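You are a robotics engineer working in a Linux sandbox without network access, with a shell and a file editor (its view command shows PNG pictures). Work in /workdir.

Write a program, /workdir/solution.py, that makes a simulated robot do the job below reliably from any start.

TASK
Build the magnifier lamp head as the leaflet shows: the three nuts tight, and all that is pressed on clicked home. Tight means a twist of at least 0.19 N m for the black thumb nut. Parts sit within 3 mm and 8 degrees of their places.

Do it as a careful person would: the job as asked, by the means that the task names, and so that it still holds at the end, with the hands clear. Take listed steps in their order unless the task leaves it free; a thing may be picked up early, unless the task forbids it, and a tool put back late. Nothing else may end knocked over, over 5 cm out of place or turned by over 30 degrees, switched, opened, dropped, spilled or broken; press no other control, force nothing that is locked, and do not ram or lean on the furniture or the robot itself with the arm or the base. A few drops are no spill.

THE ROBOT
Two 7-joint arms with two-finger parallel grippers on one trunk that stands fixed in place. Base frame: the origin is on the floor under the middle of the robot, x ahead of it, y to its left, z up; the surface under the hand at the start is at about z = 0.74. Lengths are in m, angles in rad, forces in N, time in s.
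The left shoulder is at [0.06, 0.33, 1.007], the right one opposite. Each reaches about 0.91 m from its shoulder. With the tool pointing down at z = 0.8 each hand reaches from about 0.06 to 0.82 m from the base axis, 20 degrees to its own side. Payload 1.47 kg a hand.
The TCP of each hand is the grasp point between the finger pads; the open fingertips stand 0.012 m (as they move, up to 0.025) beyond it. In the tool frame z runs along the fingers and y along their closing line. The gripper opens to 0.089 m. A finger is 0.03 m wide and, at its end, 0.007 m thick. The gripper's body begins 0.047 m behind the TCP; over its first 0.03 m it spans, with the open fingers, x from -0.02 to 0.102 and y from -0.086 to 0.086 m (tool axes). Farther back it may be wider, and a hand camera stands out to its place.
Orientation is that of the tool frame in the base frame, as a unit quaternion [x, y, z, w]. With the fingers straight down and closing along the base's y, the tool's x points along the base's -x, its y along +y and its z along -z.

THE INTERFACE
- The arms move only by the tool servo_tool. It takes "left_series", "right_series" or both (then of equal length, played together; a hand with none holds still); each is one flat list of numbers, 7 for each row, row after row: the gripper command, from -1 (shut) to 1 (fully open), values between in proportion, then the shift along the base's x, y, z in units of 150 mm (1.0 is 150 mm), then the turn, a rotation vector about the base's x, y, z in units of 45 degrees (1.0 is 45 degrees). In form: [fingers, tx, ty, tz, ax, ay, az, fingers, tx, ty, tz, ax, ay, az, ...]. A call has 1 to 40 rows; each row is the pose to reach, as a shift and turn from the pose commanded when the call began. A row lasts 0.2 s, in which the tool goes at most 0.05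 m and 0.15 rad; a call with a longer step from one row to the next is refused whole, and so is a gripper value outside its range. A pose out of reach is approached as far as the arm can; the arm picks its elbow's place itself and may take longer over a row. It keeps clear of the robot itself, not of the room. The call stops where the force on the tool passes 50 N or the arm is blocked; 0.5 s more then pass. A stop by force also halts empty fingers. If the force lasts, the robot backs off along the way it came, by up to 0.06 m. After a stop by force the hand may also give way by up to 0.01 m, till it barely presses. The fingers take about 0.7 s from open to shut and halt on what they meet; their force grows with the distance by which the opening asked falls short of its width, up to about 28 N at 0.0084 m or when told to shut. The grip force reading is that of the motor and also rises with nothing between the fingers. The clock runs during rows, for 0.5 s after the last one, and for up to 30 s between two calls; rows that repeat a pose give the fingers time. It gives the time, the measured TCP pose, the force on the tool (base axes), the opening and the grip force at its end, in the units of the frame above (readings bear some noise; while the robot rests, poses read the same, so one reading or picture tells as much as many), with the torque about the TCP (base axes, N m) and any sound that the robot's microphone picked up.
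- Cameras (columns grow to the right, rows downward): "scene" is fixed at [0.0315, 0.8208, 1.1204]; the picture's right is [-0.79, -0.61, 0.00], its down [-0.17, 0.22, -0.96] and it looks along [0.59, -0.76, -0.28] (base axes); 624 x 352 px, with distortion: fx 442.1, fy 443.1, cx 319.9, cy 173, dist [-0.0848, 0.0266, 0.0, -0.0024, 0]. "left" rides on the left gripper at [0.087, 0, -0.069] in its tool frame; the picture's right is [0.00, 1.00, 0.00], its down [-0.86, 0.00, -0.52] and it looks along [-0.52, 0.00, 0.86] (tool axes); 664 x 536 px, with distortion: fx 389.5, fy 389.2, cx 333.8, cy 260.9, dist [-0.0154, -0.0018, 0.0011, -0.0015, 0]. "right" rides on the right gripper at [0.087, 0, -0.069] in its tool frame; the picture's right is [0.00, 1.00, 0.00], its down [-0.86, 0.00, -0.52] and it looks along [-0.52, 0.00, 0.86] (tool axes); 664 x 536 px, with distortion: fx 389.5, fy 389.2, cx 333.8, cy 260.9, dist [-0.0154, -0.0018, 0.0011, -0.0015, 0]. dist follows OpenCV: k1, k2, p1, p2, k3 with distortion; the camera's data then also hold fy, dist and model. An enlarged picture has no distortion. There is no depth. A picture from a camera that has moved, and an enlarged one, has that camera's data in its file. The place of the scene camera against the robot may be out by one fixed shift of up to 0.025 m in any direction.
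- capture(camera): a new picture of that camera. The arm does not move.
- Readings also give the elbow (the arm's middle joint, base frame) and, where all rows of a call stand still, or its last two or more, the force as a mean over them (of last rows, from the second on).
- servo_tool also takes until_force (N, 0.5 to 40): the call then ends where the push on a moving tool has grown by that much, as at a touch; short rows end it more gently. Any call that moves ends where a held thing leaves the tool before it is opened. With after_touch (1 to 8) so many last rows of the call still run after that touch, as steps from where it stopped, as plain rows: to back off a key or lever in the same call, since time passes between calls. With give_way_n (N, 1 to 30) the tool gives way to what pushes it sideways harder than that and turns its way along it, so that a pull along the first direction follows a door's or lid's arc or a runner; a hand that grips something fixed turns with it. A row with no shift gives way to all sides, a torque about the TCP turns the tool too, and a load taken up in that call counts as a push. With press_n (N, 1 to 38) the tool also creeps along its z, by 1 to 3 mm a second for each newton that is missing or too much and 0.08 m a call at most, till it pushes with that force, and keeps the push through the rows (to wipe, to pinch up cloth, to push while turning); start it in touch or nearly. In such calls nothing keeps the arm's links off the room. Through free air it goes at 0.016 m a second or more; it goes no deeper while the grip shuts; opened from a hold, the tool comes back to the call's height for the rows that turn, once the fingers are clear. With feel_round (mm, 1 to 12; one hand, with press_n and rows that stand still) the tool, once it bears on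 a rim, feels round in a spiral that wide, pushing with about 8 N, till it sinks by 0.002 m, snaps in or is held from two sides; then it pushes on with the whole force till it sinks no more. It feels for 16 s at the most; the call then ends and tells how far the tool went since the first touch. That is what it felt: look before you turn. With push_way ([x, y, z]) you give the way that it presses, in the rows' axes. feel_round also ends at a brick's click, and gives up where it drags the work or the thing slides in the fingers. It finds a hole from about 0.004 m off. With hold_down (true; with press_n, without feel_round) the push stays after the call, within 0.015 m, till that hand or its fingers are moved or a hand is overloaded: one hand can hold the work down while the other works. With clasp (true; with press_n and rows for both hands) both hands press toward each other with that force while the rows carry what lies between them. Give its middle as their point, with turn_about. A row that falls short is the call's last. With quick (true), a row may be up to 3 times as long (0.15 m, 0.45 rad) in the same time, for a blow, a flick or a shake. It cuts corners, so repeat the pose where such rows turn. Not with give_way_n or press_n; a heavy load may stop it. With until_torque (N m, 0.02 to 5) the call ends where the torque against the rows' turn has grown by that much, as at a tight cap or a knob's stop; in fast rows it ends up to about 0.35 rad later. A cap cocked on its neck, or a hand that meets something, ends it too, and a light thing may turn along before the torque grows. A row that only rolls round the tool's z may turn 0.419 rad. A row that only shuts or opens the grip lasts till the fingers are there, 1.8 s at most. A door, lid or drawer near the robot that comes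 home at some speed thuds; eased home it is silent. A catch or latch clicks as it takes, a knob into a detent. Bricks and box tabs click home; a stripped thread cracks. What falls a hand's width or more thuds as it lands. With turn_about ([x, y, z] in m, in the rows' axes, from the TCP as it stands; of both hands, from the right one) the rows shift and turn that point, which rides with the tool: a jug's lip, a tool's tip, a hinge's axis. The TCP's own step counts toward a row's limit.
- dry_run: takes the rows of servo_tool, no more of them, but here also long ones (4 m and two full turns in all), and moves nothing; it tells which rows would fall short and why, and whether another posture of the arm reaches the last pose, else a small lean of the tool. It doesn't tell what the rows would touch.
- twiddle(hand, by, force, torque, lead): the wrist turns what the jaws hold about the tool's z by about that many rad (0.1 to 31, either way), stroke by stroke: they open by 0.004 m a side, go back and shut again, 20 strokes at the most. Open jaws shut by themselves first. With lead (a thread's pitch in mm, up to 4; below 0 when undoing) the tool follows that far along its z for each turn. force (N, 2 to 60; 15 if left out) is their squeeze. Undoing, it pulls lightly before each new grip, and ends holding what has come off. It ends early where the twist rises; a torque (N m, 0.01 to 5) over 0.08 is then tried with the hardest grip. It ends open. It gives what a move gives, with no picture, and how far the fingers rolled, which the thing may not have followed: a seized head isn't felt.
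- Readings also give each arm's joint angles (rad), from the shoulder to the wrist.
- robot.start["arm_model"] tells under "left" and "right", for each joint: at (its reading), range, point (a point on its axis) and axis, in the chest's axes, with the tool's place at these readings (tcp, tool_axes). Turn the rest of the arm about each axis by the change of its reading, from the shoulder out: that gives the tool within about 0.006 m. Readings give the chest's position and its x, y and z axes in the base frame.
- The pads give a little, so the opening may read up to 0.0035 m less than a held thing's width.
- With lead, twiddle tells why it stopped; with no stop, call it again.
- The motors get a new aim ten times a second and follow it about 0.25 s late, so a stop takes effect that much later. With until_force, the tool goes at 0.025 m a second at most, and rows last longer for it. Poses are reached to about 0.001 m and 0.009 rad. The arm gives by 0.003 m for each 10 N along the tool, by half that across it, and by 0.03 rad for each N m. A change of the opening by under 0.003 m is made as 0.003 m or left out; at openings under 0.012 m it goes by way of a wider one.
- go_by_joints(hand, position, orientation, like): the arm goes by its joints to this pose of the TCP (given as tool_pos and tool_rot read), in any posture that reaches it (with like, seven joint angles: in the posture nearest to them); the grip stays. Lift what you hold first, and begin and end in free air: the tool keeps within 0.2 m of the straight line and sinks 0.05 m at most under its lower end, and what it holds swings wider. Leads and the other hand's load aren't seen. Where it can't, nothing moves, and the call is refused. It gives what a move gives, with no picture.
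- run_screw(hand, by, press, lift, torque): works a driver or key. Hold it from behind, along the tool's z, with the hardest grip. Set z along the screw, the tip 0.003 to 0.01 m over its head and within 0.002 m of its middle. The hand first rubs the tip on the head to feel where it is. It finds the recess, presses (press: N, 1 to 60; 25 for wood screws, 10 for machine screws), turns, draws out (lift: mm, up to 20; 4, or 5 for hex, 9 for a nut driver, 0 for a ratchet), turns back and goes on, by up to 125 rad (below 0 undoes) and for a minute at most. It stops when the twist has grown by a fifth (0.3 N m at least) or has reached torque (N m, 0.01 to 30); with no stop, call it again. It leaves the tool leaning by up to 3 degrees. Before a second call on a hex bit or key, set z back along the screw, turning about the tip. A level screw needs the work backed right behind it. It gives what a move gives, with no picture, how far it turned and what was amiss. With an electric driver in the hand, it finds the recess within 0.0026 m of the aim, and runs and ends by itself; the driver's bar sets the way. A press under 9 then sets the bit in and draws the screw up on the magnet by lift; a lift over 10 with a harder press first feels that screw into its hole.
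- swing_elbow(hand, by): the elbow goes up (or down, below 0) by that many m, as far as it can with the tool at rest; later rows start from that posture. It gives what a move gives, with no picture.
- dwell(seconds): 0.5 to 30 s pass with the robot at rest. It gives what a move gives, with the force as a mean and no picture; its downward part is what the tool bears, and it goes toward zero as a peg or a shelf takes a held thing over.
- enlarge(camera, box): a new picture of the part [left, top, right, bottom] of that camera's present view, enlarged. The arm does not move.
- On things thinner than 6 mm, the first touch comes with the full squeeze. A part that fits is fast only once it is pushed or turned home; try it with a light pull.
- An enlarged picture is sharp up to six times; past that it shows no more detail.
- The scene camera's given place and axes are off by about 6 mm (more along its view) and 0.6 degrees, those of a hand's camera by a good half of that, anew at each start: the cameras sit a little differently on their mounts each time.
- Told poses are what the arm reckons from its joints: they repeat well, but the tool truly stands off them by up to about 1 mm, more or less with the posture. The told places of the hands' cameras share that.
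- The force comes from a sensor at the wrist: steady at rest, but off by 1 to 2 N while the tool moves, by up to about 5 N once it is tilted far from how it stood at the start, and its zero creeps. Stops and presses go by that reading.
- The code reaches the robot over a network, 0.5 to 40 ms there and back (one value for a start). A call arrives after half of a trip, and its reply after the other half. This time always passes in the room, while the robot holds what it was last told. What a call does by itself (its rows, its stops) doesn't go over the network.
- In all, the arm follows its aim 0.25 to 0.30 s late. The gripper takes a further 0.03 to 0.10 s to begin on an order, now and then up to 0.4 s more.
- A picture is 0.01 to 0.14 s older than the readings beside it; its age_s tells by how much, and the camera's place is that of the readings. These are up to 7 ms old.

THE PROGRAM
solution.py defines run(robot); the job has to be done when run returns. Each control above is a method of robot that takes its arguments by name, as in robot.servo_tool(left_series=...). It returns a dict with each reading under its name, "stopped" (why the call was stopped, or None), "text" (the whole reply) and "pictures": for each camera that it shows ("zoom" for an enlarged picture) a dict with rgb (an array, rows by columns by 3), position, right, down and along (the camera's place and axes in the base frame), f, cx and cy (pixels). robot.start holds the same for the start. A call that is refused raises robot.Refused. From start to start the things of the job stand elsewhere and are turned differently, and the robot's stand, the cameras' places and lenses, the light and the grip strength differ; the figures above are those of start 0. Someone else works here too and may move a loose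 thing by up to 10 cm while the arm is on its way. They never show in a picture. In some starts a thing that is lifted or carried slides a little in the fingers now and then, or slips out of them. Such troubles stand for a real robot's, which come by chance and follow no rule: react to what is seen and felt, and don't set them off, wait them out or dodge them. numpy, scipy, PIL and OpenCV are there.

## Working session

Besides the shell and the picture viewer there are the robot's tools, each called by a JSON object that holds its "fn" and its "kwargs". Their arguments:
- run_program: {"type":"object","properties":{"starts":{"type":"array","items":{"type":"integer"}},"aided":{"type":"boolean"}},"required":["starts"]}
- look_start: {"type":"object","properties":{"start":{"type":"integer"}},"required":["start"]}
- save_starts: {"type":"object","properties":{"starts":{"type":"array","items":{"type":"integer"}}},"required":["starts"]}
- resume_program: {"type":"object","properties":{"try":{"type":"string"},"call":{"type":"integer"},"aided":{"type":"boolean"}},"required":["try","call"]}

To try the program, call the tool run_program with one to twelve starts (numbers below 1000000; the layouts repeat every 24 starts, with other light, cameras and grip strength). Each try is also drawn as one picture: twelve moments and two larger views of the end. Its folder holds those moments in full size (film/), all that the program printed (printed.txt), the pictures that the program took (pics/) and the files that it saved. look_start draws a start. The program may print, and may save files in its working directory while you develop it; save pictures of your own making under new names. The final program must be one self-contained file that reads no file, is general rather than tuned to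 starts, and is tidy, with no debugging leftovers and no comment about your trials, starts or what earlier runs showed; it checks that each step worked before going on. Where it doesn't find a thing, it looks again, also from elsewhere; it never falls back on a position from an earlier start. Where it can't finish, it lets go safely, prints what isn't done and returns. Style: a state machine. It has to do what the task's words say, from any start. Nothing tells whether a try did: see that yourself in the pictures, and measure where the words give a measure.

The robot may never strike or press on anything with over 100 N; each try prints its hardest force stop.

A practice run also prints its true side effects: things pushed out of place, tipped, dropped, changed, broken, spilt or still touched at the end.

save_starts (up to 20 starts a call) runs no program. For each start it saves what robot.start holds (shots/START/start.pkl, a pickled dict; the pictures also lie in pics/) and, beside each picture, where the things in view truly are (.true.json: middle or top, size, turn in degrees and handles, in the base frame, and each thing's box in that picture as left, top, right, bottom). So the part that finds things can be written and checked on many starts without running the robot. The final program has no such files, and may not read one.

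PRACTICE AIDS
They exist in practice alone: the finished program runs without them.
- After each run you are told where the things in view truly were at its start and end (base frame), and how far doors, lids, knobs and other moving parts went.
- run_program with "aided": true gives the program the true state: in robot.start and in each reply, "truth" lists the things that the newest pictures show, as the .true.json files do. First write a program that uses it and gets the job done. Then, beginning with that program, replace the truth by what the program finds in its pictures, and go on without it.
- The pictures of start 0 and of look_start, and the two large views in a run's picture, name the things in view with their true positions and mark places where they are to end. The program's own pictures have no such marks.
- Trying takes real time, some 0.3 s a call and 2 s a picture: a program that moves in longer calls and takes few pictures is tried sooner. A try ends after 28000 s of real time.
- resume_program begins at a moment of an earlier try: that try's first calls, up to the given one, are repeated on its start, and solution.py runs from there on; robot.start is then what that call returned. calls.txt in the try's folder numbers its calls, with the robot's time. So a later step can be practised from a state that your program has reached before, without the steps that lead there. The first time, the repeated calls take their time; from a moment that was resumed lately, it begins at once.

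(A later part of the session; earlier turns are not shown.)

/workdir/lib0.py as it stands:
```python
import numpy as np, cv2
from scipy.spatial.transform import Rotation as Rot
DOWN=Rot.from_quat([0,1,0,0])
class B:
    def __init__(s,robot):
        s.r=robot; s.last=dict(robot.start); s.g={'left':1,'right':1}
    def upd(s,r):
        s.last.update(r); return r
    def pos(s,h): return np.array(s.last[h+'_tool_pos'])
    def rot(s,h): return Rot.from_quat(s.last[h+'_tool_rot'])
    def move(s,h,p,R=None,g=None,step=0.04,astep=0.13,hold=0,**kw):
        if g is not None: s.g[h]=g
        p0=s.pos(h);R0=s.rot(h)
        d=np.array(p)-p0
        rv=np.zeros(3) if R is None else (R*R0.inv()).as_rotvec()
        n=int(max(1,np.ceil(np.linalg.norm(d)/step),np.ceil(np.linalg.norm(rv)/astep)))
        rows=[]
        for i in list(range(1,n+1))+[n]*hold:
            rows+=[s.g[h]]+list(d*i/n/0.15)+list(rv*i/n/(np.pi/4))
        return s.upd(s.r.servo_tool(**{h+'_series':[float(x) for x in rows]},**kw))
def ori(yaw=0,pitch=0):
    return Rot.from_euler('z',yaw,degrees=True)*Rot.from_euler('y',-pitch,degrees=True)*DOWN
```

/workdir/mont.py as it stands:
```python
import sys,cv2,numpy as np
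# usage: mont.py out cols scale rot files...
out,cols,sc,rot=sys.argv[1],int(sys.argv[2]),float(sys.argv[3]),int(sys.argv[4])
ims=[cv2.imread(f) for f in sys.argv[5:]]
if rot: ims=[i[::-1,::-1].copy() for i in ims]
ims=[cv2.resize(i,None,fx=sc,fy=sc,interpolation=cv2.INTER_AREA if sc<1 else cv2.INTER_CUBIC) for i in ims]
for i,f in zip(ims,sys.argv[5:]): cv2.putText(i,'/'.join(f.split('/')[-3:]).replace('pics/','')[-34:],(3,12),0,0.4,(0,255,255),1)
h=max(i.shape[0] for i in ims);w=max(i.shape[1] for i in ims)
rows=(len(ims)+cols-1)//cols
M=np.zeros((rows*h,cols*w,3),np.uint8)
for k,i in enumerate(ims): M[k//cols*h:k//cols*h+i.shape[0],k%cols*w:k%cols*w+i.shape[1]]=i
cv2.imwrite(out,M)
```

View /tmp/a.png

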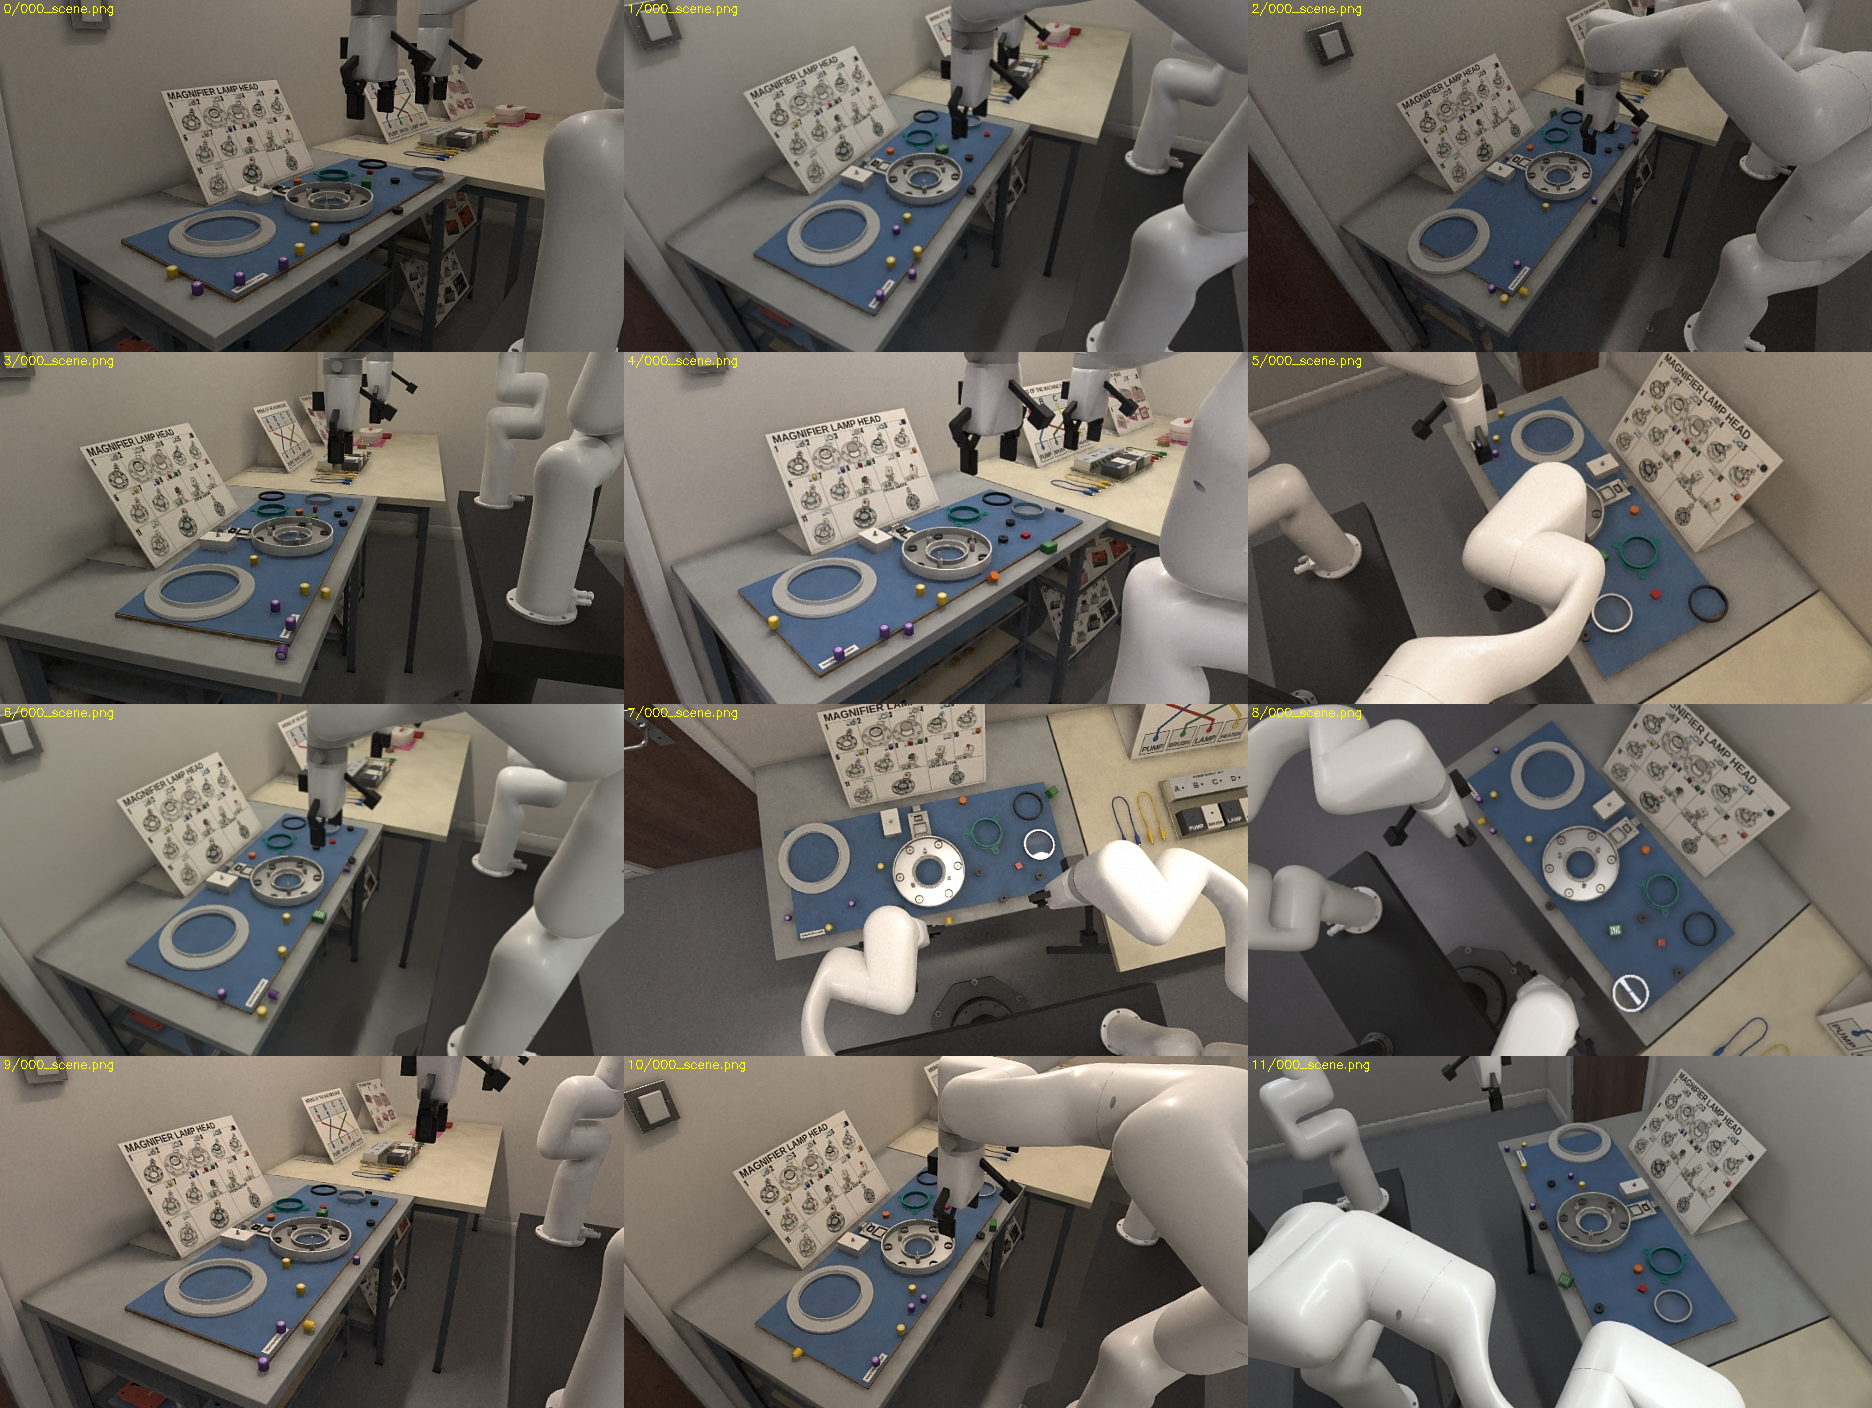

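```bash
cd /workdir; P=runs/004_start0/pics; ls $P | tr '\n' ' '; python3 mont.py /tmp/a.png 2 1.3 1 $P/003_left.png $P/005_left.png;  python3 mont.py /tmp/c.png 3 1 1 $P/0{14,13,12,11,10,09,08,07,06}_zoom.png
```

```text
000_left.json 000_left.png 000_right.json 000_right.png 000_scene.json 000_scene.png 003_left.json 003_left.png 006_left.json 006_left.png 007_zoom.json 007_zoom.png 008_zoom.json 008_zoom.png 009_zoom.json 009_zoom.png 010_zoom.json 010_zoom.png 011_zoom.json 011_zoom.png 012_zoom.json 012_zoom.png 013_zoom.json 013_zoom.png 014_zoom.json 014_zoom.png 015_zoom.json 015_zoom.png [ WARN:0@0.016] global loadsave.cpp:275 findDecoder imread_('runs/004_start0/pics/005_left.png'): can't open/read file: check file path/integrity
Traceback (most recent call last):
  File "/workdir/mont.py", line 5, in <module>
    if rot: ims=[i[::-1,::-1].copy() for i in ims]
                 ~^^^^^^^^^^^
TypeError: 'NoneType' object is not subscriptable
[ WARN:0@0.074] global loadsave.cpp:275 findDecoder imread_('runs/004_start0/pics/006_zoom.png'): can't open/read file: check file path/integrity
Traceback (most recent call last):
  File "/workdir/mont.py", line 5, in <module>
    if rot: ims=[i[::-1,::-1].copy() for i in ims]
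                 ~^^^^^^^^^^^
TypeError: 'NoneType' object is not subscriptable
```

View /tmp/a.png

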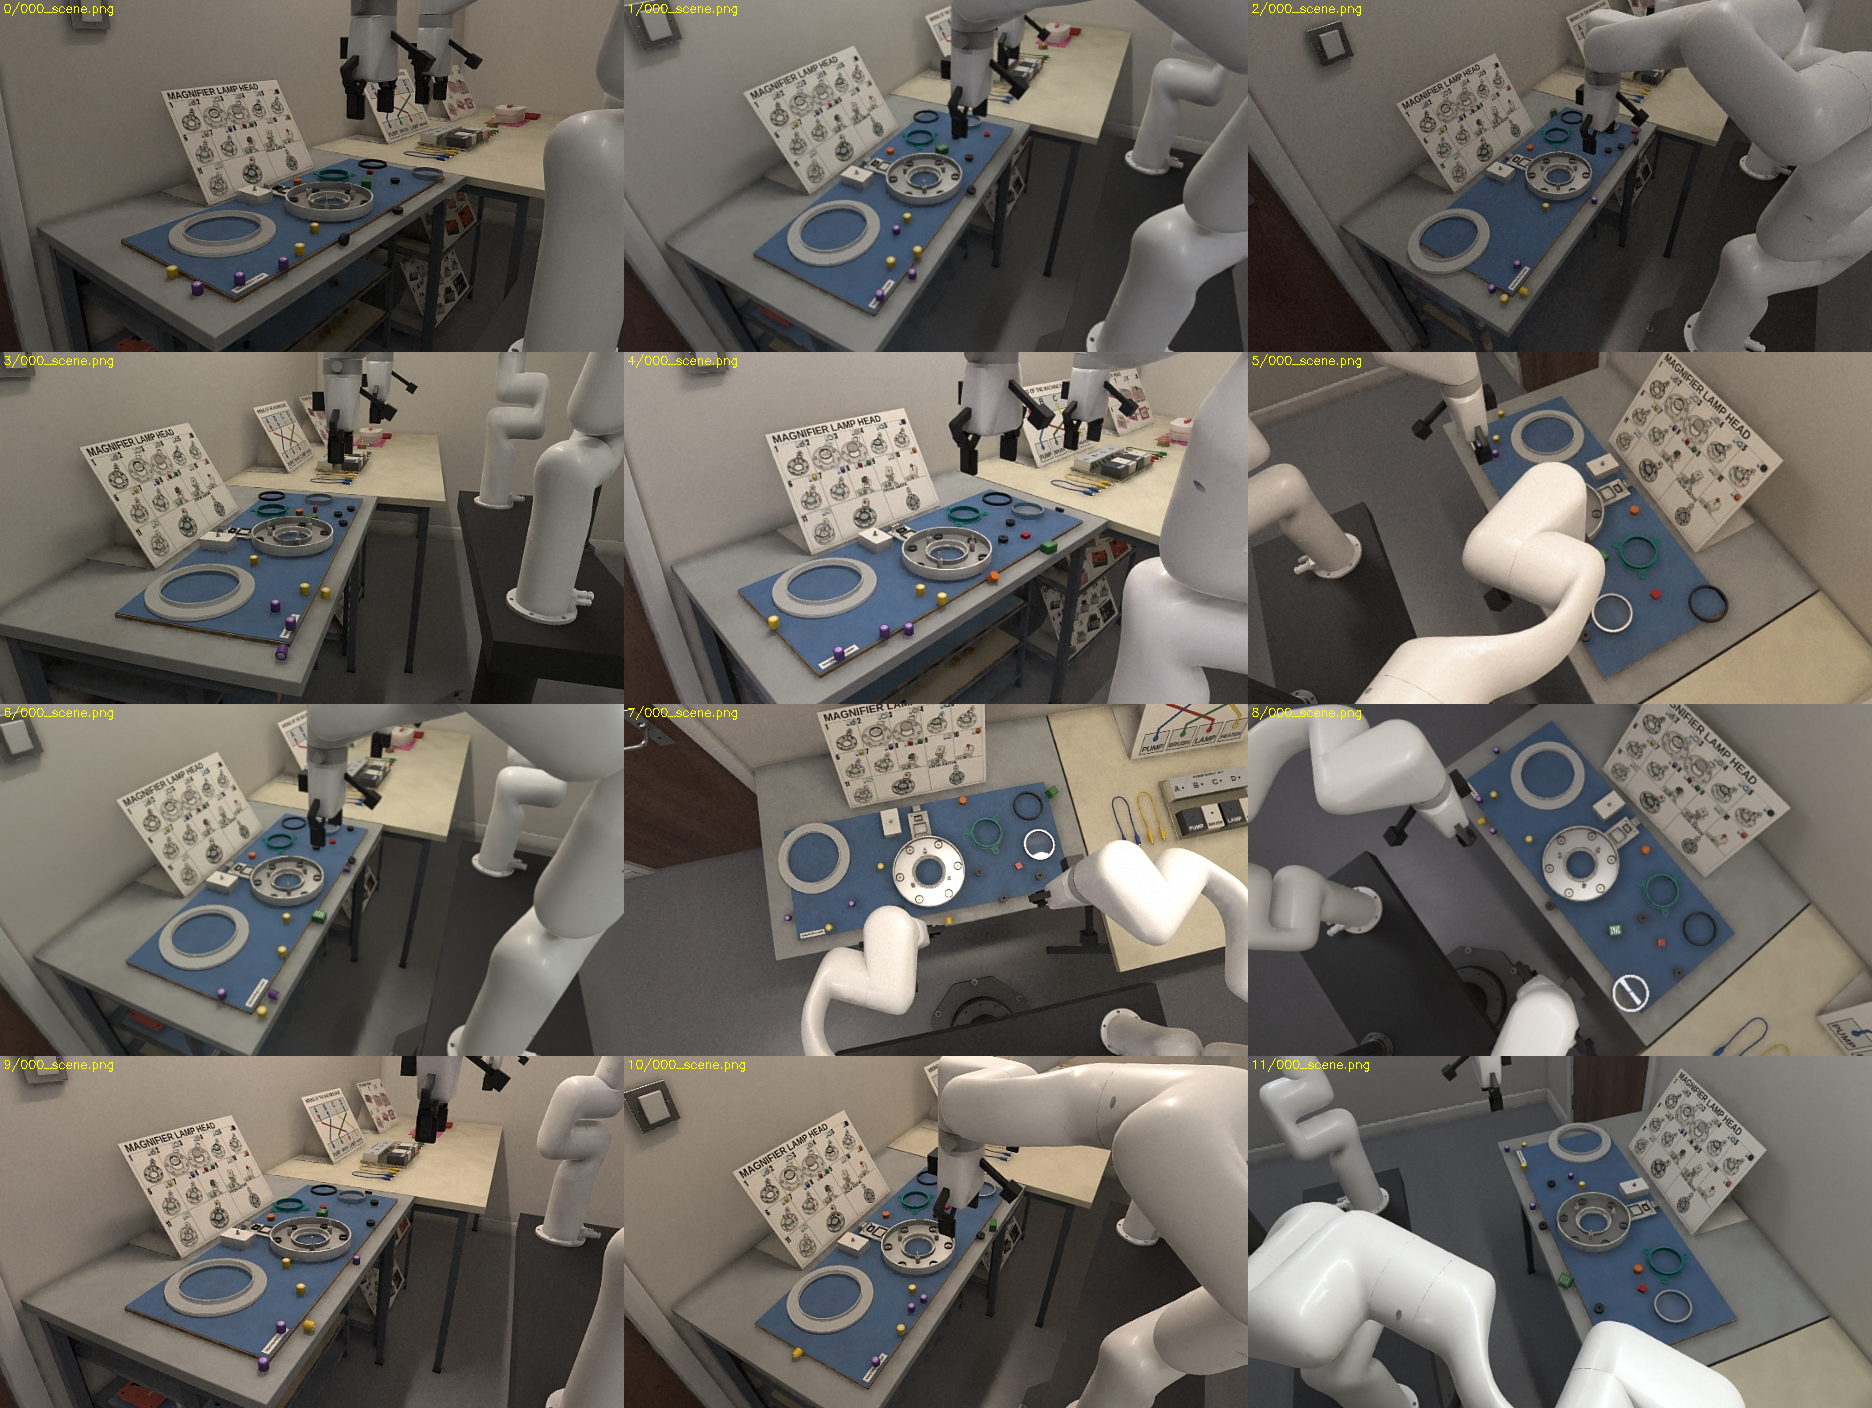

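View /tmp/c.png

```text
The path /tmp/c.png does not exist. Please provide a valid path.
```

```bash
cd /workdir; P=runs/004_start0/pics; python3 mont.py /tmp/a.png 2 1.2 1 $P/003_left.png $P/006_left.png;  python3 mont.py /tmp/c.png 3 0.9 1 $P/0{15,14,13,12,11,10,09,08,07}_zoom.png
```

```text
(no output)
```

View /tmp/c.png

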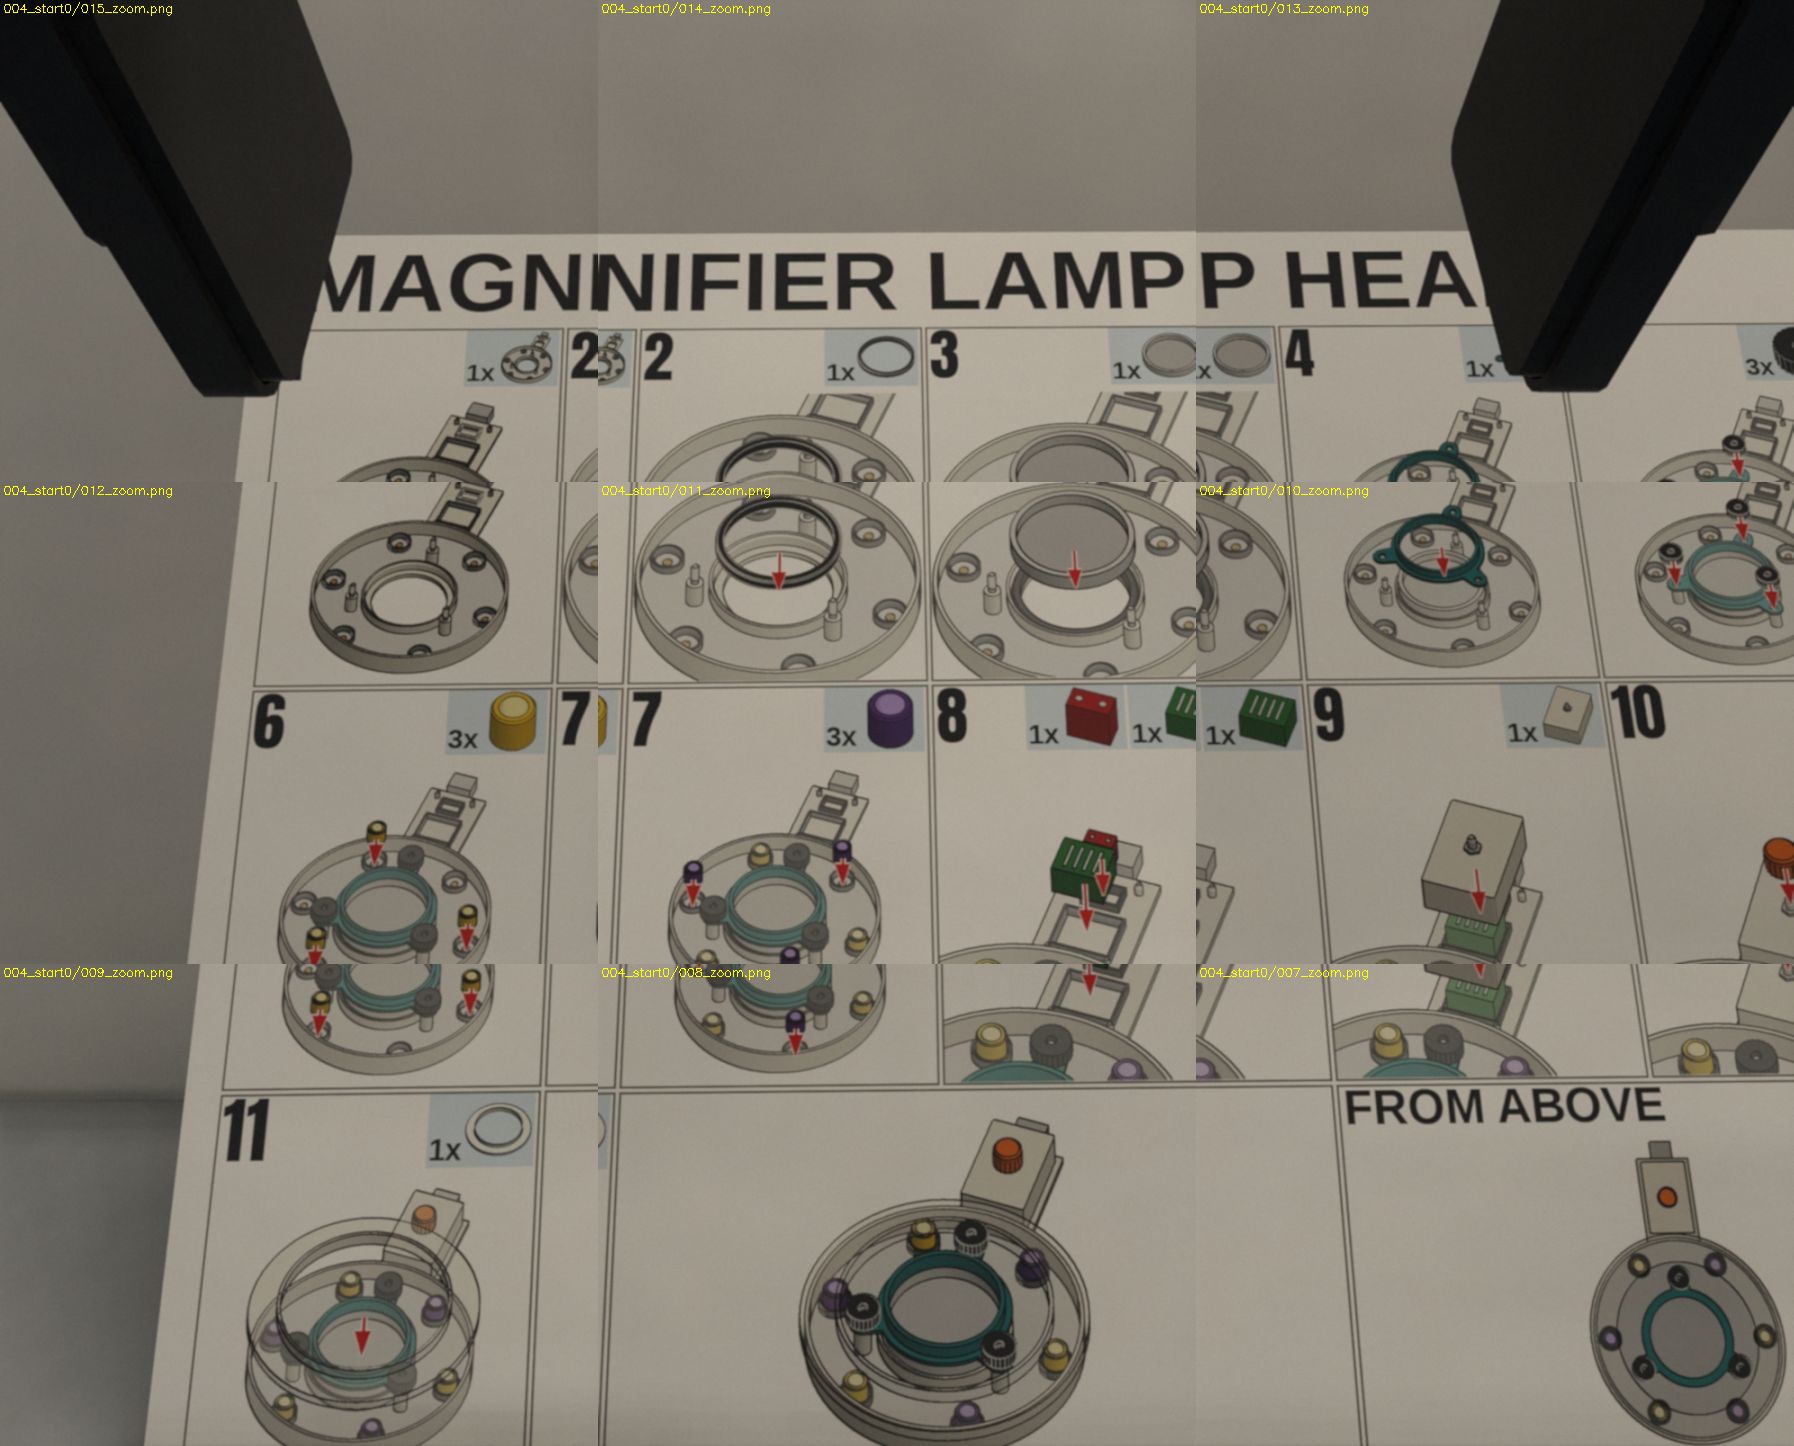

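{"fn": "save_starts", "kwargs": {"starts": [24,25]}}

```text
shots/24: start.pkl, pics/000_scene.true.json, pics/000_right.true.json, pics/000_left.true.json
shots/25: start.pkl, pics/000_scene.true.json, pics/000_right.true.json, pics/000_left.true.json
```

```bash
cd /workdir; cat > /tmp/t.py <<'E'
import json,pickle,collections,numpy as np
D=collections.defaultdict(list)
for s in range(20):
    st=pickle.load(open(f'shots/{s}/start.pkl','rb'))
    print(s,st['left_tool_pos'],st['left_tool_rot'],st['right_tool_pos'],st['right_tool_rot'],st['chest position'],st['left_finger_gap'],st['pictures']['left']['rgb'].shape,st['pictures']['left']['f'],st['pictures']['right']['f'])
    T=json.load(open(f'shots/{s}/pics/000_scene.true.json'))['things']
    for t in T: D[t['name']].append((s,t))
for n,L in D.items():
    print(n,len(L),set(tuple(t['size']) for s,t in L))
    print('   ',' | '.join(f"{s}: {t['centre'][0]:.2f},{t['centre'][1]:.2f},{t['foot_top_z'][0]:.3f} y{t['yaw']:.0f}"+(f" T{t['tilt']}" if t['tilt'] else '') for s,t in L))
E
python3 /tmp/t.py
```

```text
0 [0.4241, 0.1857, 1.007] [0.0, 1.0, 0.0, 0.0] [0.4475, -0.1183, 0.999] [0.0, 1.0, 0.0, 0.0] [0.0001, 0.0002, 1.0069] 0.0888 (536, 664, 3) 389.5 389.5
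1 [0.4385, 0.1485, 1.0151] [-0.001, 1.0, 0.0, 0.0] [0.4975, -0.2555, 1.0078] [-0.001, 1.0, 0.0, 0.0] [0.0, -0.0001, 1.007] 0.0888 (536, 664, 3) 389.5 389.5
2 [0.4425, 0.1367, 1.0033] [-0.001, 1.0, 0.0, 0.0] [0.4374, -0.2668, 1.0852] [0.0, 1.0, 0.0, 0.0] [0.0001, -0.0001, 1.007] 0.0888 (536, 664, 3) 389.5 389.5
3 [0.4681, 0.2573, 0.9973] [-0.001, 1.0, 0.0, 0.0] [0.4415, -0.1385, 1.0273] [0.0, 1.0, 0.0, 0.0] [0.0, -0.0003, 1.007] 0.0888 (536, 664, 3) 389.5 389.5
4 [0.4205, 0.194, 1.0426] [-0.001, 1.0, 0.0, 0.0] [0.4398, -0.144, 1.009] [0.0, 1.0, 0.0, 0.0] [0.0001, 0.0001, 1.007] 0.0888 (536, 664, 3) 389.5 389.5
5 [0.4533, 0.246, 1.0163] [-0.001, 1.0, 0.0, 0.0] [0.4404, -0.1406, 1.04] [0.0, 1.0, 0.001, 0.001] [-0.0001, -0.0, 1.007] 0.0887 (536, 664, 3) 389.5 389.5
6 [0.4505, 0.1058, 1.005] [-0.001, 1.0, 0.0, 0.0] [0.4372, -0.2672, 1.0752] [-0.001, 1.0, 0.0, 0.0] [-0.0, -0.0002, 1.007] 0.0888 (536, 664, 3) 389.5 389.5
7 [0.423, 0.1876, 1.0043] [-0.002, 1.0, 0.0, -0.001] [0.4404, -0.1451, 1.0658] [0.0, 1.0, -0.001, 0.002] [0.0001, -0.0002, 1.0072] 0.0888 (536, 664, 3) 389.5 389.5
8 [0.4118, 0.2112, 1.0966] [-0.001, 1.0, 0.001, -0.001] [0.3562, -0.1622, 1.0955] [-0.001, 1.0, 0.0, 0.001] [-0.0, 0.0, 1.0068] 0.0888 (536, 664, 3) 389.5 389.5
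9 [0.3632, 0.1439, 1.086] [0.004, 1.0, 0.0, -0.001] [0.3239, -0.632, 1.0939] [0.003, 1.0, 0.0, 0.001] [-0.0, 0.0001, 1.0071] 0.0888 (536, 664, 3) 389.5 389.5
10 [0.4114, 0.2115, 1.0483] [0.0, 1.0, 0.0, 0.0] [0.4278, -0.1775, 1.0266] [-0.001, 1.0, 0.0, 0.0] [-0.0002, -0.0001, 1.0071] 0.0889 (536, 664, 3) 389.5 389.5
11 [0.4621, 0.2379, 1.0664] [-0.001, 1.0, 0.001, -0.001] [0.4472, -0.6711, 1.039] [0.0, 1.0, 0.0, -0.001] [0.0, 0.0, 1.0069] 0.0888 (536, 664, 3) 389.5 389.5
12 [0.4471, 0.1225, 1.0428] [0.001, 1.0, 0.001, 0.001] [0.4253, -0.3215, 1.0044] [-0.002, 1.0, -0.003, -0.001] [-0.0, -0.0001, 1.007] 0.0888 (536, 664, 3) 389.5 389.5
13 [0.3811, 0.0909, 1.0972] [-0.001, 1.0, 0.0, 0.0] [0.4521, -0.3028, 0.9904] [0.0, 1.0, 0.0, 0.0] [-0.0001, -0.0001, 1.007] 0.0887 (536, 664, 3) 389.5 389.5
14 [0.4418, 0.1365, 1.019] [0.0, 1.0, 0.0, 0.0] [0.4206, -0.1925, 1.0642] [0.0, 1.0, 0.0, 0.001] [-0.0002, 0.0, 1.0071] 0.0888 (536, 664, 3) 389.5 389.5
15 [0.367, 0.1356, 1.0901] [0.001, 1.0, 0.0, 0.001] [0.3992, -0.2338, 1.0685] [-0.001, 1.0, 0.0, 0.0] [-0.0, -0.0002, 1.0071] 0.0888 (536, 664, 3) 389.5 389.5
16 [0.4611, 0.0313, 1.0134] [0.0, 1.0, 0.0, 0.0] [0.4346, -0.3093, 1.0239] [0.0, 1.0, -0.001, -0.001] [0.0001, -0.0001, 1.0071] 0.0889 (536, 664, 3) 389.5 389.5
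17 [0.4556, 0.0812, 1.023] [0.0, 1.0, 0.0, 0.0] [0.5043, -0.3495, 1.0341] [0.001, 1.0, -0.001, -0.001] [-0.0001, -0.0001, 1.0071] 0.0888 (536, 664, 3) 389.5 389.5
18 [0.3652, 0.1424, 1.0821] [-0.001, 1.0, 0.0, 0.001] [0.4457, -0.1262, 0.9976] [0.001, 1.0, 0.0, 0.0] [-0.0, -0.0001, 1.007] 0.0888 (536, 664, 3) 389.5 389.5
19 [0.3811, 0.0909, 1.0776] [0.0, 1.0, 0.0, 0.0] [0.4419, -0.3071, 1.0047] [0.0, 1.0, 0.0, 0.0] [-0.0001, 0.0001, 1.0069] 0.0888 (536, 664, 3) 389.5 389.5
cushion ring 20 {(0.09, 0.09, 0.009)}
    0: 0.71,-0.31,0.750 y-44 | 1: 0.79,-0.28,0.750 y-128 | 2: 0.75,-0.27,0.750 y-90 | 3: 0.79,-0.18,0.750 y164 | 4: 0.74,-0.23,0.750 y90 | 5: 0.78,-0.21,0.750 y13 | 6: 0.75,-0.32,0.750 y-90 | 7: 0.75,-0.22,0.750 y-90 | 8: 0.75,-0.27,0.750 y-90 | 9: 0.78,-0.35,0.750 y173 | 10: 0.76,-0.28,0.750 y3 | 11: 0.55,-0.35,0.750 y144 | 12: 0.65,-0.37,0.750 y-90 | 13: 0.74,-0.40,0.750 y23 | 14: 0.79,-0.27,0.750 y175 | 15: 0.65,-0.37,0.750 y-90 | 16: 0.55,-0.37,0.750 y-90 | 17: 0.65,-0.37,0.750 y-90 | 18: 0.80,-0.28,0.750 y-146 | 19: 0.62,-0.40,0.750 y-88
magnifier lens 20 {(0.09, 0.09, 0.015)}
    0: 0.53,-0.31,0.750 y35 | 1: 0.64,-0.30,0.750 y-66 | 2: 0.60,-0.28,0.750 y58 | 3: 0.62,-0.17,0.750 y-90 | 4: 0.62,-0.22,0.750 y-90 | 5: 0.57,-0.13,0.750 y-2 | 6: 0.62,-0.32,0.750 y-90 | 7: 0.62,-0.22,0.750 y-90 | 8: 0.50,-0.28,0.750 y-24 | 9: 0.67,-0.32,0.750 y-90 | 10: 0.56,-0.29,0.750 y10 | 11: 0.73,-0.31,0.750 y-9 | 12: 0.53,-0.40,0.750 y6 | 13: 0.62,-0.37,0.750 y-90 | 14: 0.53,-0.29,0.750 y-23 | 15: 0.49,-0.41,0.750 y93 | 16: 0.42,-0.37,0.750 y-90 | 17: 0.46,-0.38,0.750 y1 | 18: 0.52,-0.29,0.750 y52 | 19: 0.42,-0.39,0.750 y79
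clamp ring 20 {(0.123, 0.118, 0.013)}
    0: 0.74,-0.13,0.750 y-90 | 1: 0.74,-0.13,0.750 y-90 | 2: 0.74,-0.13,0.750 y-90 | 3: 0.74,-0.03,0.750 y-90 | 4: 0.74,-0.08,0.750 y-90 | 5: 0.72,-0.03,0.750 y-84 | 6: 0.74,-0.18,0.750 y-90 | 7: 0.68,-0.08,0.750 y105 | 8: 0.74,-0.13,0.750 y-90 | 9: 0.81,-0.18,0.750 y93 | 10: 0.74,-0.13,0.750 y-90 | 11: 0.79,-0.18,0.750 y-90 | 12: 0.64,-0.23,0.750 y-90 | 13: 0.74,-0.23,0.750 y-90 | 14: 0.74,-0.13,0.750 y-90 | 15: 0.62,-0.24,0.750 y89 | 16: 0.53,-0.24,0.750 y-102 | 17: 0.67,-0.23,0.750 y-169 | 18: 0.74,-0.13,0.750 y-90 | 19: 0.64,-0.23,0.750 y-90
black thumb nut 60 {(0.025, 0.024, 0.014)}
    0: 0.47,0.19,0.736 y92 T90 | 0: 0.47,-0.02,0.740 y45 | 0: 0.57,-0.19,0.750 y-98 | 1: 0.54,-0.09,0.750 y5 | 1: 0.48,0.04,0.736 y29 T23 | 1: 0.63,-0.19,0.750 y158 | 2: 0.47,-0.25,0.736 y-90 T90 | 2: 0.53,-0.14,0.750 y-90 | 2: 0.50,-0.18,0.750 y-54 | 3: 0.50,0.03,0.750 y44 | 3: 0.53,-0.04,0.750 y-90 | 3: 0.50,-0.10,0.750 y-65 | 4: 0.56,-0.04,0.750 y-86 | 4: 0.57,-0.30,0.737 y17 T20 | 4: 0.61,-0.13,0.750 y-21 | 5: 0.51,0.01,0.750 y-42 | 5: 0.53,-0.04,0.750 y-90 | 5: 0.50,-0.14,0.750 y-119 | 6: 0.47,-0.17,0.736 y50 T25 | 6: 0.60,-0.19,0.750 y-157 | 6: 0.54,-0.35,0.750 y42 | 7: 0.58,-0.03,0.750 y179 | 7: 0.49,-0.09,0.750 y165 | 7: 0.53,-0.20,0.750 y19 | 8: 0.47,0.02,0.740 y141 | 8: 0.63,-0.32,0.750 y-40 | 8: 0.64,-0.16,0.750 y68 | 9: 0.64,-0.40,0.737 y-18 T22 | 9: 0.55,-0.15,0.750 y20 | 9: 0.59,-0.31,0.750 y87 | 10: 0.63,-0.10,0.750 y135 | 10: 0.48,-0.08,0.738 y-2 T21 | 10: 0.64,-0.24,0.750 y64 | 11: 0.60,0.20,0.750 y28 | 11: 0.52,0.05,0.740 y52 | 11: 0.56,-0.25,0.750 y82 | 12: 0.37,-0.19,0.735 y-102 T90 | 12: 0.63,-0.46,0.740 y-79 | 12: 0.44,-0.34,0.750 y3 | 13: 0.54,-0.43,0.750 y100 | 13: 0.57,-0.20,0.750 y51 | 13: 0.65,-0.25,0.750 y159 | 14: 0.48,-0.17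,0.734 y106 T57 | 14: 0.47,-0.11,0.740 y-138 | 14: 0.62,-0.19,0.750 y-80 | 15: 0.38,-0.05,0.736 y86 T24 | 15: 0.43,-0.24,0.750 y-90 | 15: 0.57,-0.38,0.750 y3 | 16: 0.28,-0.26,0.736 y-65 T23 | 16: 0.38,-0.20,0.750 y75 | 16: 0.34,-0.27,0.750 y-61 | 17: 0.73,-0.36,0.740 y-86 | 17: 0.40,-0.23,0.750 y178 | 17: 0.47,-0.30,0.750 y125 | 18: 0.63,-0.14,0.750 y-57 | 18: 0.47,-0.11,0.740 y-143 | 18: 0.66,-0.22,0.750 y94 | 19: 0.55,-0.23,0.750 y106 | 19: 0.37,-0.20,0.740 y-104 | 19: 0.40,-0.29,0.750 y-8
yellow bulb unit 60 {(0.018, 0.018, 0.018)}
    0: 0.54,0.20,0.750 y-90 | 0: 0.63,0.47,0.740 y-40 | 0: 0.50,0.29,0.750 y111 | 1: 0.56,0.21,0.750 y-55 | 1: 0.49,0.29,0.750 y-17 | 1: 0.52,0.34,0.750 y-173 | 2: 0.57,0.19,0.750 y-72 | 2: 0.49,0.47,0.740 y31 | 2: 0.47,0.44,0.738 y89 T90 | 3: 0.65,0.31,0.750 y-165 | 3: 0.51,0.40,0.750 y-180 | 3: 0.47,0.39,0.740 y-95 | 4: 0.54,0.25,0.750 y-90 | 4: 0.65,0.50,0.750 y-136 | 4: 0.49,0.24,0.750 y155 | 5: 0.56,0.29,0.750 y75 | 5: 0.56,0.48,0.750 y129 | 5: 0.62,0.57,0.740 y-126 | 6: 0.54,0.15,0.750 y-90 | 6: 0.47,0.40,0.740 y169 | 6: 0.50,0.25,0.750 y-108 | 7: 0.65,0.24,0.750 y52 | 7: 0.46,0.08,0.738 y85 T90 | 7: 0.51,0.41,0.750 y-29 | 8: 0.54,0.20,0.750 y-90 | 8: 0.54,0.36,0.750 y54 | 8: 0.47,0.33,0.736 y91 T90 | 9: 0.65,0.14,0.750 y-89 | 9: 0.51,0.30,0.736 y-92 T90 | 9: 0.57,0.22,0.750 y7 | 10: 0.54,0.20,0.750 y-90 | 10: 0.50,0.31,0.750 y55 | 10: 0.67,0.47,0.738 y1 T90 | 11: 0.68,0.16,0.750 y114 | 11: 0.58,0.42,0.740 y94 | 11: 0.54,0.30,0.750 y154 | 12: 0.44,0.10,0.750 y-90 | 12: 0.46,0.27,0.750 y-136 | 12: 0.43,0.37,0.740 y-147 | 13: 0.65,0.12,0.750 y6 | 13: 0.52,0.37,0.740 y-83 | 13: 0.49,0.09,0.750 y161 | 14: 0.58,0.18,0.750 y164 | 14: 0.47,0.10,0.740 y172 | 14: 0.53,0.48,0.738 y178 T90 | 15: 0.54,0.13,0.750 y33 | 15: 0.37,0.06,0.740 y168 | 15: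 0.57,0.14,0.750 y-89 | 16: 0.36,0.09,0.750 y142 | 16: 0.27,0.32,0.740 y94 | 16: 0.33,0.22,0.750 y91 | 17: 0.55,0.09,0.750 y-53 | 17: 0.42,0.29,0.750 y-82 | 17: 0.50,0.35,0.750 y19 | 18: 0.54,0.20,0.750 y-90 | 18: 0.47,0.18,0.740 y134 | 18: 0.46,0.25,0.738 y89 T90 | 19: 0.44,0.10,0.750 y-90 | 19: 0.41,0.29,0.750 y-96 | 19: 0.53,0.38,0.736 y-1 T90
purple bulb unit 59 {(0.018, 0.018, 0.018)}
    0: 0.49,0.34,0.750 y-44 | 0: 0.51,0.42,0.750 y92 | 0: 0.55,0.47,0.740 y-154 | 1: 0.56,0.26,0.750 y56 | 1: 0.50,0.42,0.750 y-84 | 1: 0.47,0.34,0.740 y-66 | 2: 0.47,0.09,0.740 y167 | 2: 0.54,0.47,0.740 y92 | 2: 0.52,0.39,0.750 y19 | 3: 0.50,0.52,0.750 y-160 | 3: 0.54,0.47,0.750 y-27 | 3: 0.49,0.58,0.736 y8 T90 | 4: 0.47,0.33,0.740 y47 | 4: 0.50,0.46,0.750 y-162 | 4: 0.49,0.38,0.750 y-97 | 5: 0.54,0.43,0.750 y-73 | 5: 0.51,0.47,0.750 y-156 | 6: 0.47,-0.12,0.738 y92 T90 | 6: 0.47,0.35,0.738 y-88 T90 | 6: 0.56,0.40,0.750 y131 | 7: 0.56,0.34,0.750 y26 | 7: 0.56,0.53,0.740 y17 | 7: 0.47,0.30,0.736 y100 T90 | 8: 0.48,0.28,0.740 y-104 | 8: 0.63,0.48,0.740 y125 | 8: 0.50,0.38,0.750 y-47 | 9: 0.55,0.34,0.750 y15 | 9: 0.52,0.04,0.740 y-61 | 9: 0.54,0.42,0.740 y59 | 10: 0.51,0.25,0.750 y145 | 10: 0.50,0.40,0.750 y-90 | 10: 0.50,0.21,0.750 y13 | 11: 0.52,0.42,0.740 y-84 | 11: 0.52,0.14,0.740 y115 | 11: 0.66,0.21,0.750 y129 | 12: 0.38,0.36,0.740 y-123 | 12: 0.40,0.32,0.750 y-33 | 12: 0.37,0.22,0.740 y82 | 13: 0.51,0.29,0.750 y144 | 13: 0.49,0.24,0.750 y92 | 13: 0.71,0.13,0.750 y-70 | 14: 0.55,0.28,0.750 y11 | 14: 0.47,0.21,0.736 y-88 T90 | 14: 0.49,0.40,0.750 y138 | 15: 0.40,0.25,0.750 y12 | 15: 0.38,0.19,0.740 y-75 | 15: 0.40,0.14,0.750 y-50 | 16: 0.28,0.10,0.740 y-13 | 16: 0.27,0.30,0.740 y-89 T90 | 16: 0.36,0.26,0.750 y160 | 17: 0.43,0.17,0.750 y-79 | 17: 0.40,0.25,0.750 y144 | 17: 0.41,0.09,0.750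 y71 | 18: 0.49,0.32,0.750 y39 | 18: 0.49,0.42,0.750 y-136 | 18: 0.55,0.48,0.736 y-4 T90 | 19: 0.39,0.35,0.750 y-27 | 19: 0.37,0.28,0.740 y-27 | 19: 0.37,0.17,0.736 y-89 T90
lamp driver 20 {(0.032, 0.026, 0.021)}
    0: 0.61,-0.12,0.750 y119 | 1: 0.63,-0.09,0.750 y-118 | 2: 0.83,-0.27,0.739 y121 T22 | 3: 0.59,0.02,0.750 y30 | 4: 0.47,-0.10,0.740 y80 | 5: 0.62,0.00,0.750 y-168 | 6: 0.47,0.10,0.740 y2 | 7: 0.77,-0.30,0.739 y118 T21 | 8: 0.57,-0.14,0.750 y-33 | 9: 0.70,-0.15,0.750 y-85 | 10: 0.46,-0.14,0.740 y111 T90 | 11: 0.52,-0.15,0.739 y-56 T33 | 12: 0.37,-0.26,0.739 y134 T21 | 13: 0.47,-0.32,0.740 y165 T21 | 14: 0.67,-0.34,0.750 y-2 | 15: 0.46,-0.19,0.750 y-135 | 16: 0.27,-0.10,0.740 y-7 T21 | 17: 0.66,-0.46,0.740 y173 T27 | 18: 0.59,-0.08,0.750 y-104 | 19: 0.36,-0.10,0.740 y121
red plug-in fuse 20 {(0.018, 0.01, 0.019)}
    0: 0.67,-0.23,0.750 y-161 T90 | 1: 0.55,-0.25,0.750 y-62 T90 | 2: 0.50,-0.30,0.750 y154 T90 | 3: 0.61,-0.07,0.750 y-90 | 4: 0.54,-0.10,0.750 y-1 T90 | 5: 0.69,-0.14,0.750 y-82 T90 | 6: 0.57,-0.25,0.750 y119 T90 | 7: 0.57,-0.15,0.750 y106 T90 | 8: 0.64,-0.23,0.750 y-127 T90 | 9: 0.72,-0.21,0.750 y122 T90 | 10: 0.63,-0.15,0.750 y171 T90 | 11: 0.69,-0.24,0.750 y-142 T90 | 12: 0.45,-0.38,0.750 y20 T90 | 13: 0.52,-0.28,0.750 y-28 T90 | 14: 0.71,-0.23,0.750 y26 T90 | 15: 0.40,-0.30,0.750 y-145 T90 | 16: 0.31,-0.36,0.750 y-161 T90 | 17: 0.54,-0.32,0.750 y-106 T90 | 18: 0.65,-0.27,0.750 y68 T90 | 19: 0.69,-0.33,0.750 y-137 T90
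neck hood 20 {(0.049, 0.075, 0.037)}
    0: 0.77,0.14,0.750 y-90 | 1: 0.77,0.14,0.750 y-90 | 2: 0.77,0.14,0.750 y-90 | 3: 0.77,0.24,0.750 y-90 | 4: 0.77,0.19,0.750 y-90 | 5: 0.77,0.24,0.750 y-90 | 6: 0.77,0.09,0.750 y-90 | 7: 0.77,0.19,0.750 y-90 | 8: 0.77,0.14,0.750 y-90 | 9: 0.82,0.09,0.750 y-90 | 10: 0.77,0.14,0.750 y-90 | 11: 0.82,0.09,0.750 y-90 | 12: 0.67,0.04,0.750 y-90 | 13: 0.77,0.04,0.750 y-90 | 14: 0.77,0.14,0.750 y-90 | 15: 0.67,0.04,0.750 y-90 | 16: 0.57,0.04,0.750 y-90 | 17: 0.67,0.04,0.750 y-90 | 18: 0.77,0.14,0.750 y-90 | 19: 0.67,0.04,0.750 y-90
dimmer knob 20 {(0.022, 0.021, 0.016)}
    0: 0.77,-0.02,0.750 y-90 | 1: 0.77,-0.02,0.750 y-90 | 2: 0.77,-0.02,0.750 y-90 | 3: 0.65,-0.03,0.750 y-127 | 4: 0.47,0.10,0.738 y-12 T34 | 5: 0.77,0.08,0.750 y-90 | 6: 0.77,-0.07,0.750 y-90 | 7: 0.80,-0.03,0.750 y179 | 8: 0.77,-0.02,0.750 y-90 | 9: 0.82,-0.07,0.750 y-90 | 10: 0.77,-0.02,0.750 y-90 | 11: 0.70,-0.18,0.750 y-5 | 12: 0.67,-0.12,0.750 y-90 | 13: 0.64,-0.20,0.750 y162 | 14: 0.77,-0.02,0.750 y-90 | 15: 0.67,-0.12,0.750 y-90 | 16: 0.63,-0.31,0.740 y-47 | 17: 0.67,-0.12,0.750 y-90 | 18: 0.47,0.07,0.740 y-104 | 19: 0.67,-0.12,0.750 y-90
diffuser ring 1 {(0.209, 0.209, 0.019)}
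    5: 0.70,0.42,0.750 y-90
```

```bash
cd /workdir; cat >> lib0.py <<'E'
CAM=np.array([0.087,0,-0.069]); ALONG=np.array([-0.517,0,0.856])
def proj(pic,P):
    d=np.array(P)-pic['position']; z=d@pic['along']
    return np.stack([pic['cx']+pic['f']*(d@pic['right'])/z,pic['cy']+pic['f']*(d@pic['down'])/z],-1)
def campose(b,h):
    R=b.rot(h); return dict(position=b.pos(h)+R.apply(CAM),right=R.apply([0,1,0]),along=R.apply(ALONG),down=R.apply([-0.856,0,-0.517]),f=389.5,cx=333.8,cy=260.9)
def aim(b,h,P,dist,R,up=0.0):
    a=R.apply(Rot.from_euler('y',-up,degrees=True).apply(ALONG))
    return np.array(P)-a*dist-R.apply(CAM)
def zoom(b,h,P,rad):
    c=campose(b,h); u=proj(c,P); r=389.5*rad/((np.array(P)-c['position'])@c['along'])
    w=r*664/536
    box=[max(0,u[0]-w),max(0,u[1]-r),min(664,u[0]+w),min(536,u[1]+r)]
    return b.r.enlarge(camera=h,box=[int(round(x)) for x in box])
E
cat lib0.py > solution.py; cat >> solution.py <<'E'
import pickle
def run(robot):
    b=B(robot)
    b.move('right',[0.4,-0.4,1.0])
    H=np.array([0.62,0.05,0.76])
    log=[]
    for yaw,pitch,dist in [(0,-31,0.25),(0,0,0.25),(-90,0,0.25),(-45,-31,0.25),(60,0,0.25),(0,25,0.27)]:
        R=ori(yaw,pitch)
        p=aim(b,'left',H,dist,R)
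        p[2]=max(p[2],0.88)
        r=b.move('left',p,R,hold=1)
        print(yaw,pitch,p.round(4),b.pos('left'),np.degrees((b.rot('left')*R.inv()).as_rotvec()).round(2),r['stopped'])
        r=zoom(b,'left',H,0.12)
        print(r['text'], {k:v for k,v in r['pictures']['zoom'].items() if k!='rgb'})
    R=ori(0,0)
    b.move('left',[0.55,0.05,0.9],R)
    for k in range(3):
        r=robot.servo_tool(left_series=[1,0,0,0,0,0,0]); print('zero',r['left_tool_pos'],r['time_s']); b.upd(r)
    for k in range(8):
        r=robot.servo_tool(left_series=[1,0.0002/0.15,0,0,0,0,0]); print('+0.2x',r['left_tool_pos'],r['left_tool_rot']); b.upd(r)
    for k in range(8):
        r=robot.servo_tool(left_series=[1,-0.0002/0.15,0.0002/.15,0,0,0,0]); print('-0.2x +.2y',r['left_tool_pos'],r['left_tool_rot']); b.upd(r)
    for k in range(3):
        r=robot.dwell(seconds=1); print('dwell',r['left_tool_pos'],r['left_contact_force']); b.upd(r)
E
```

```text
(no output)
```

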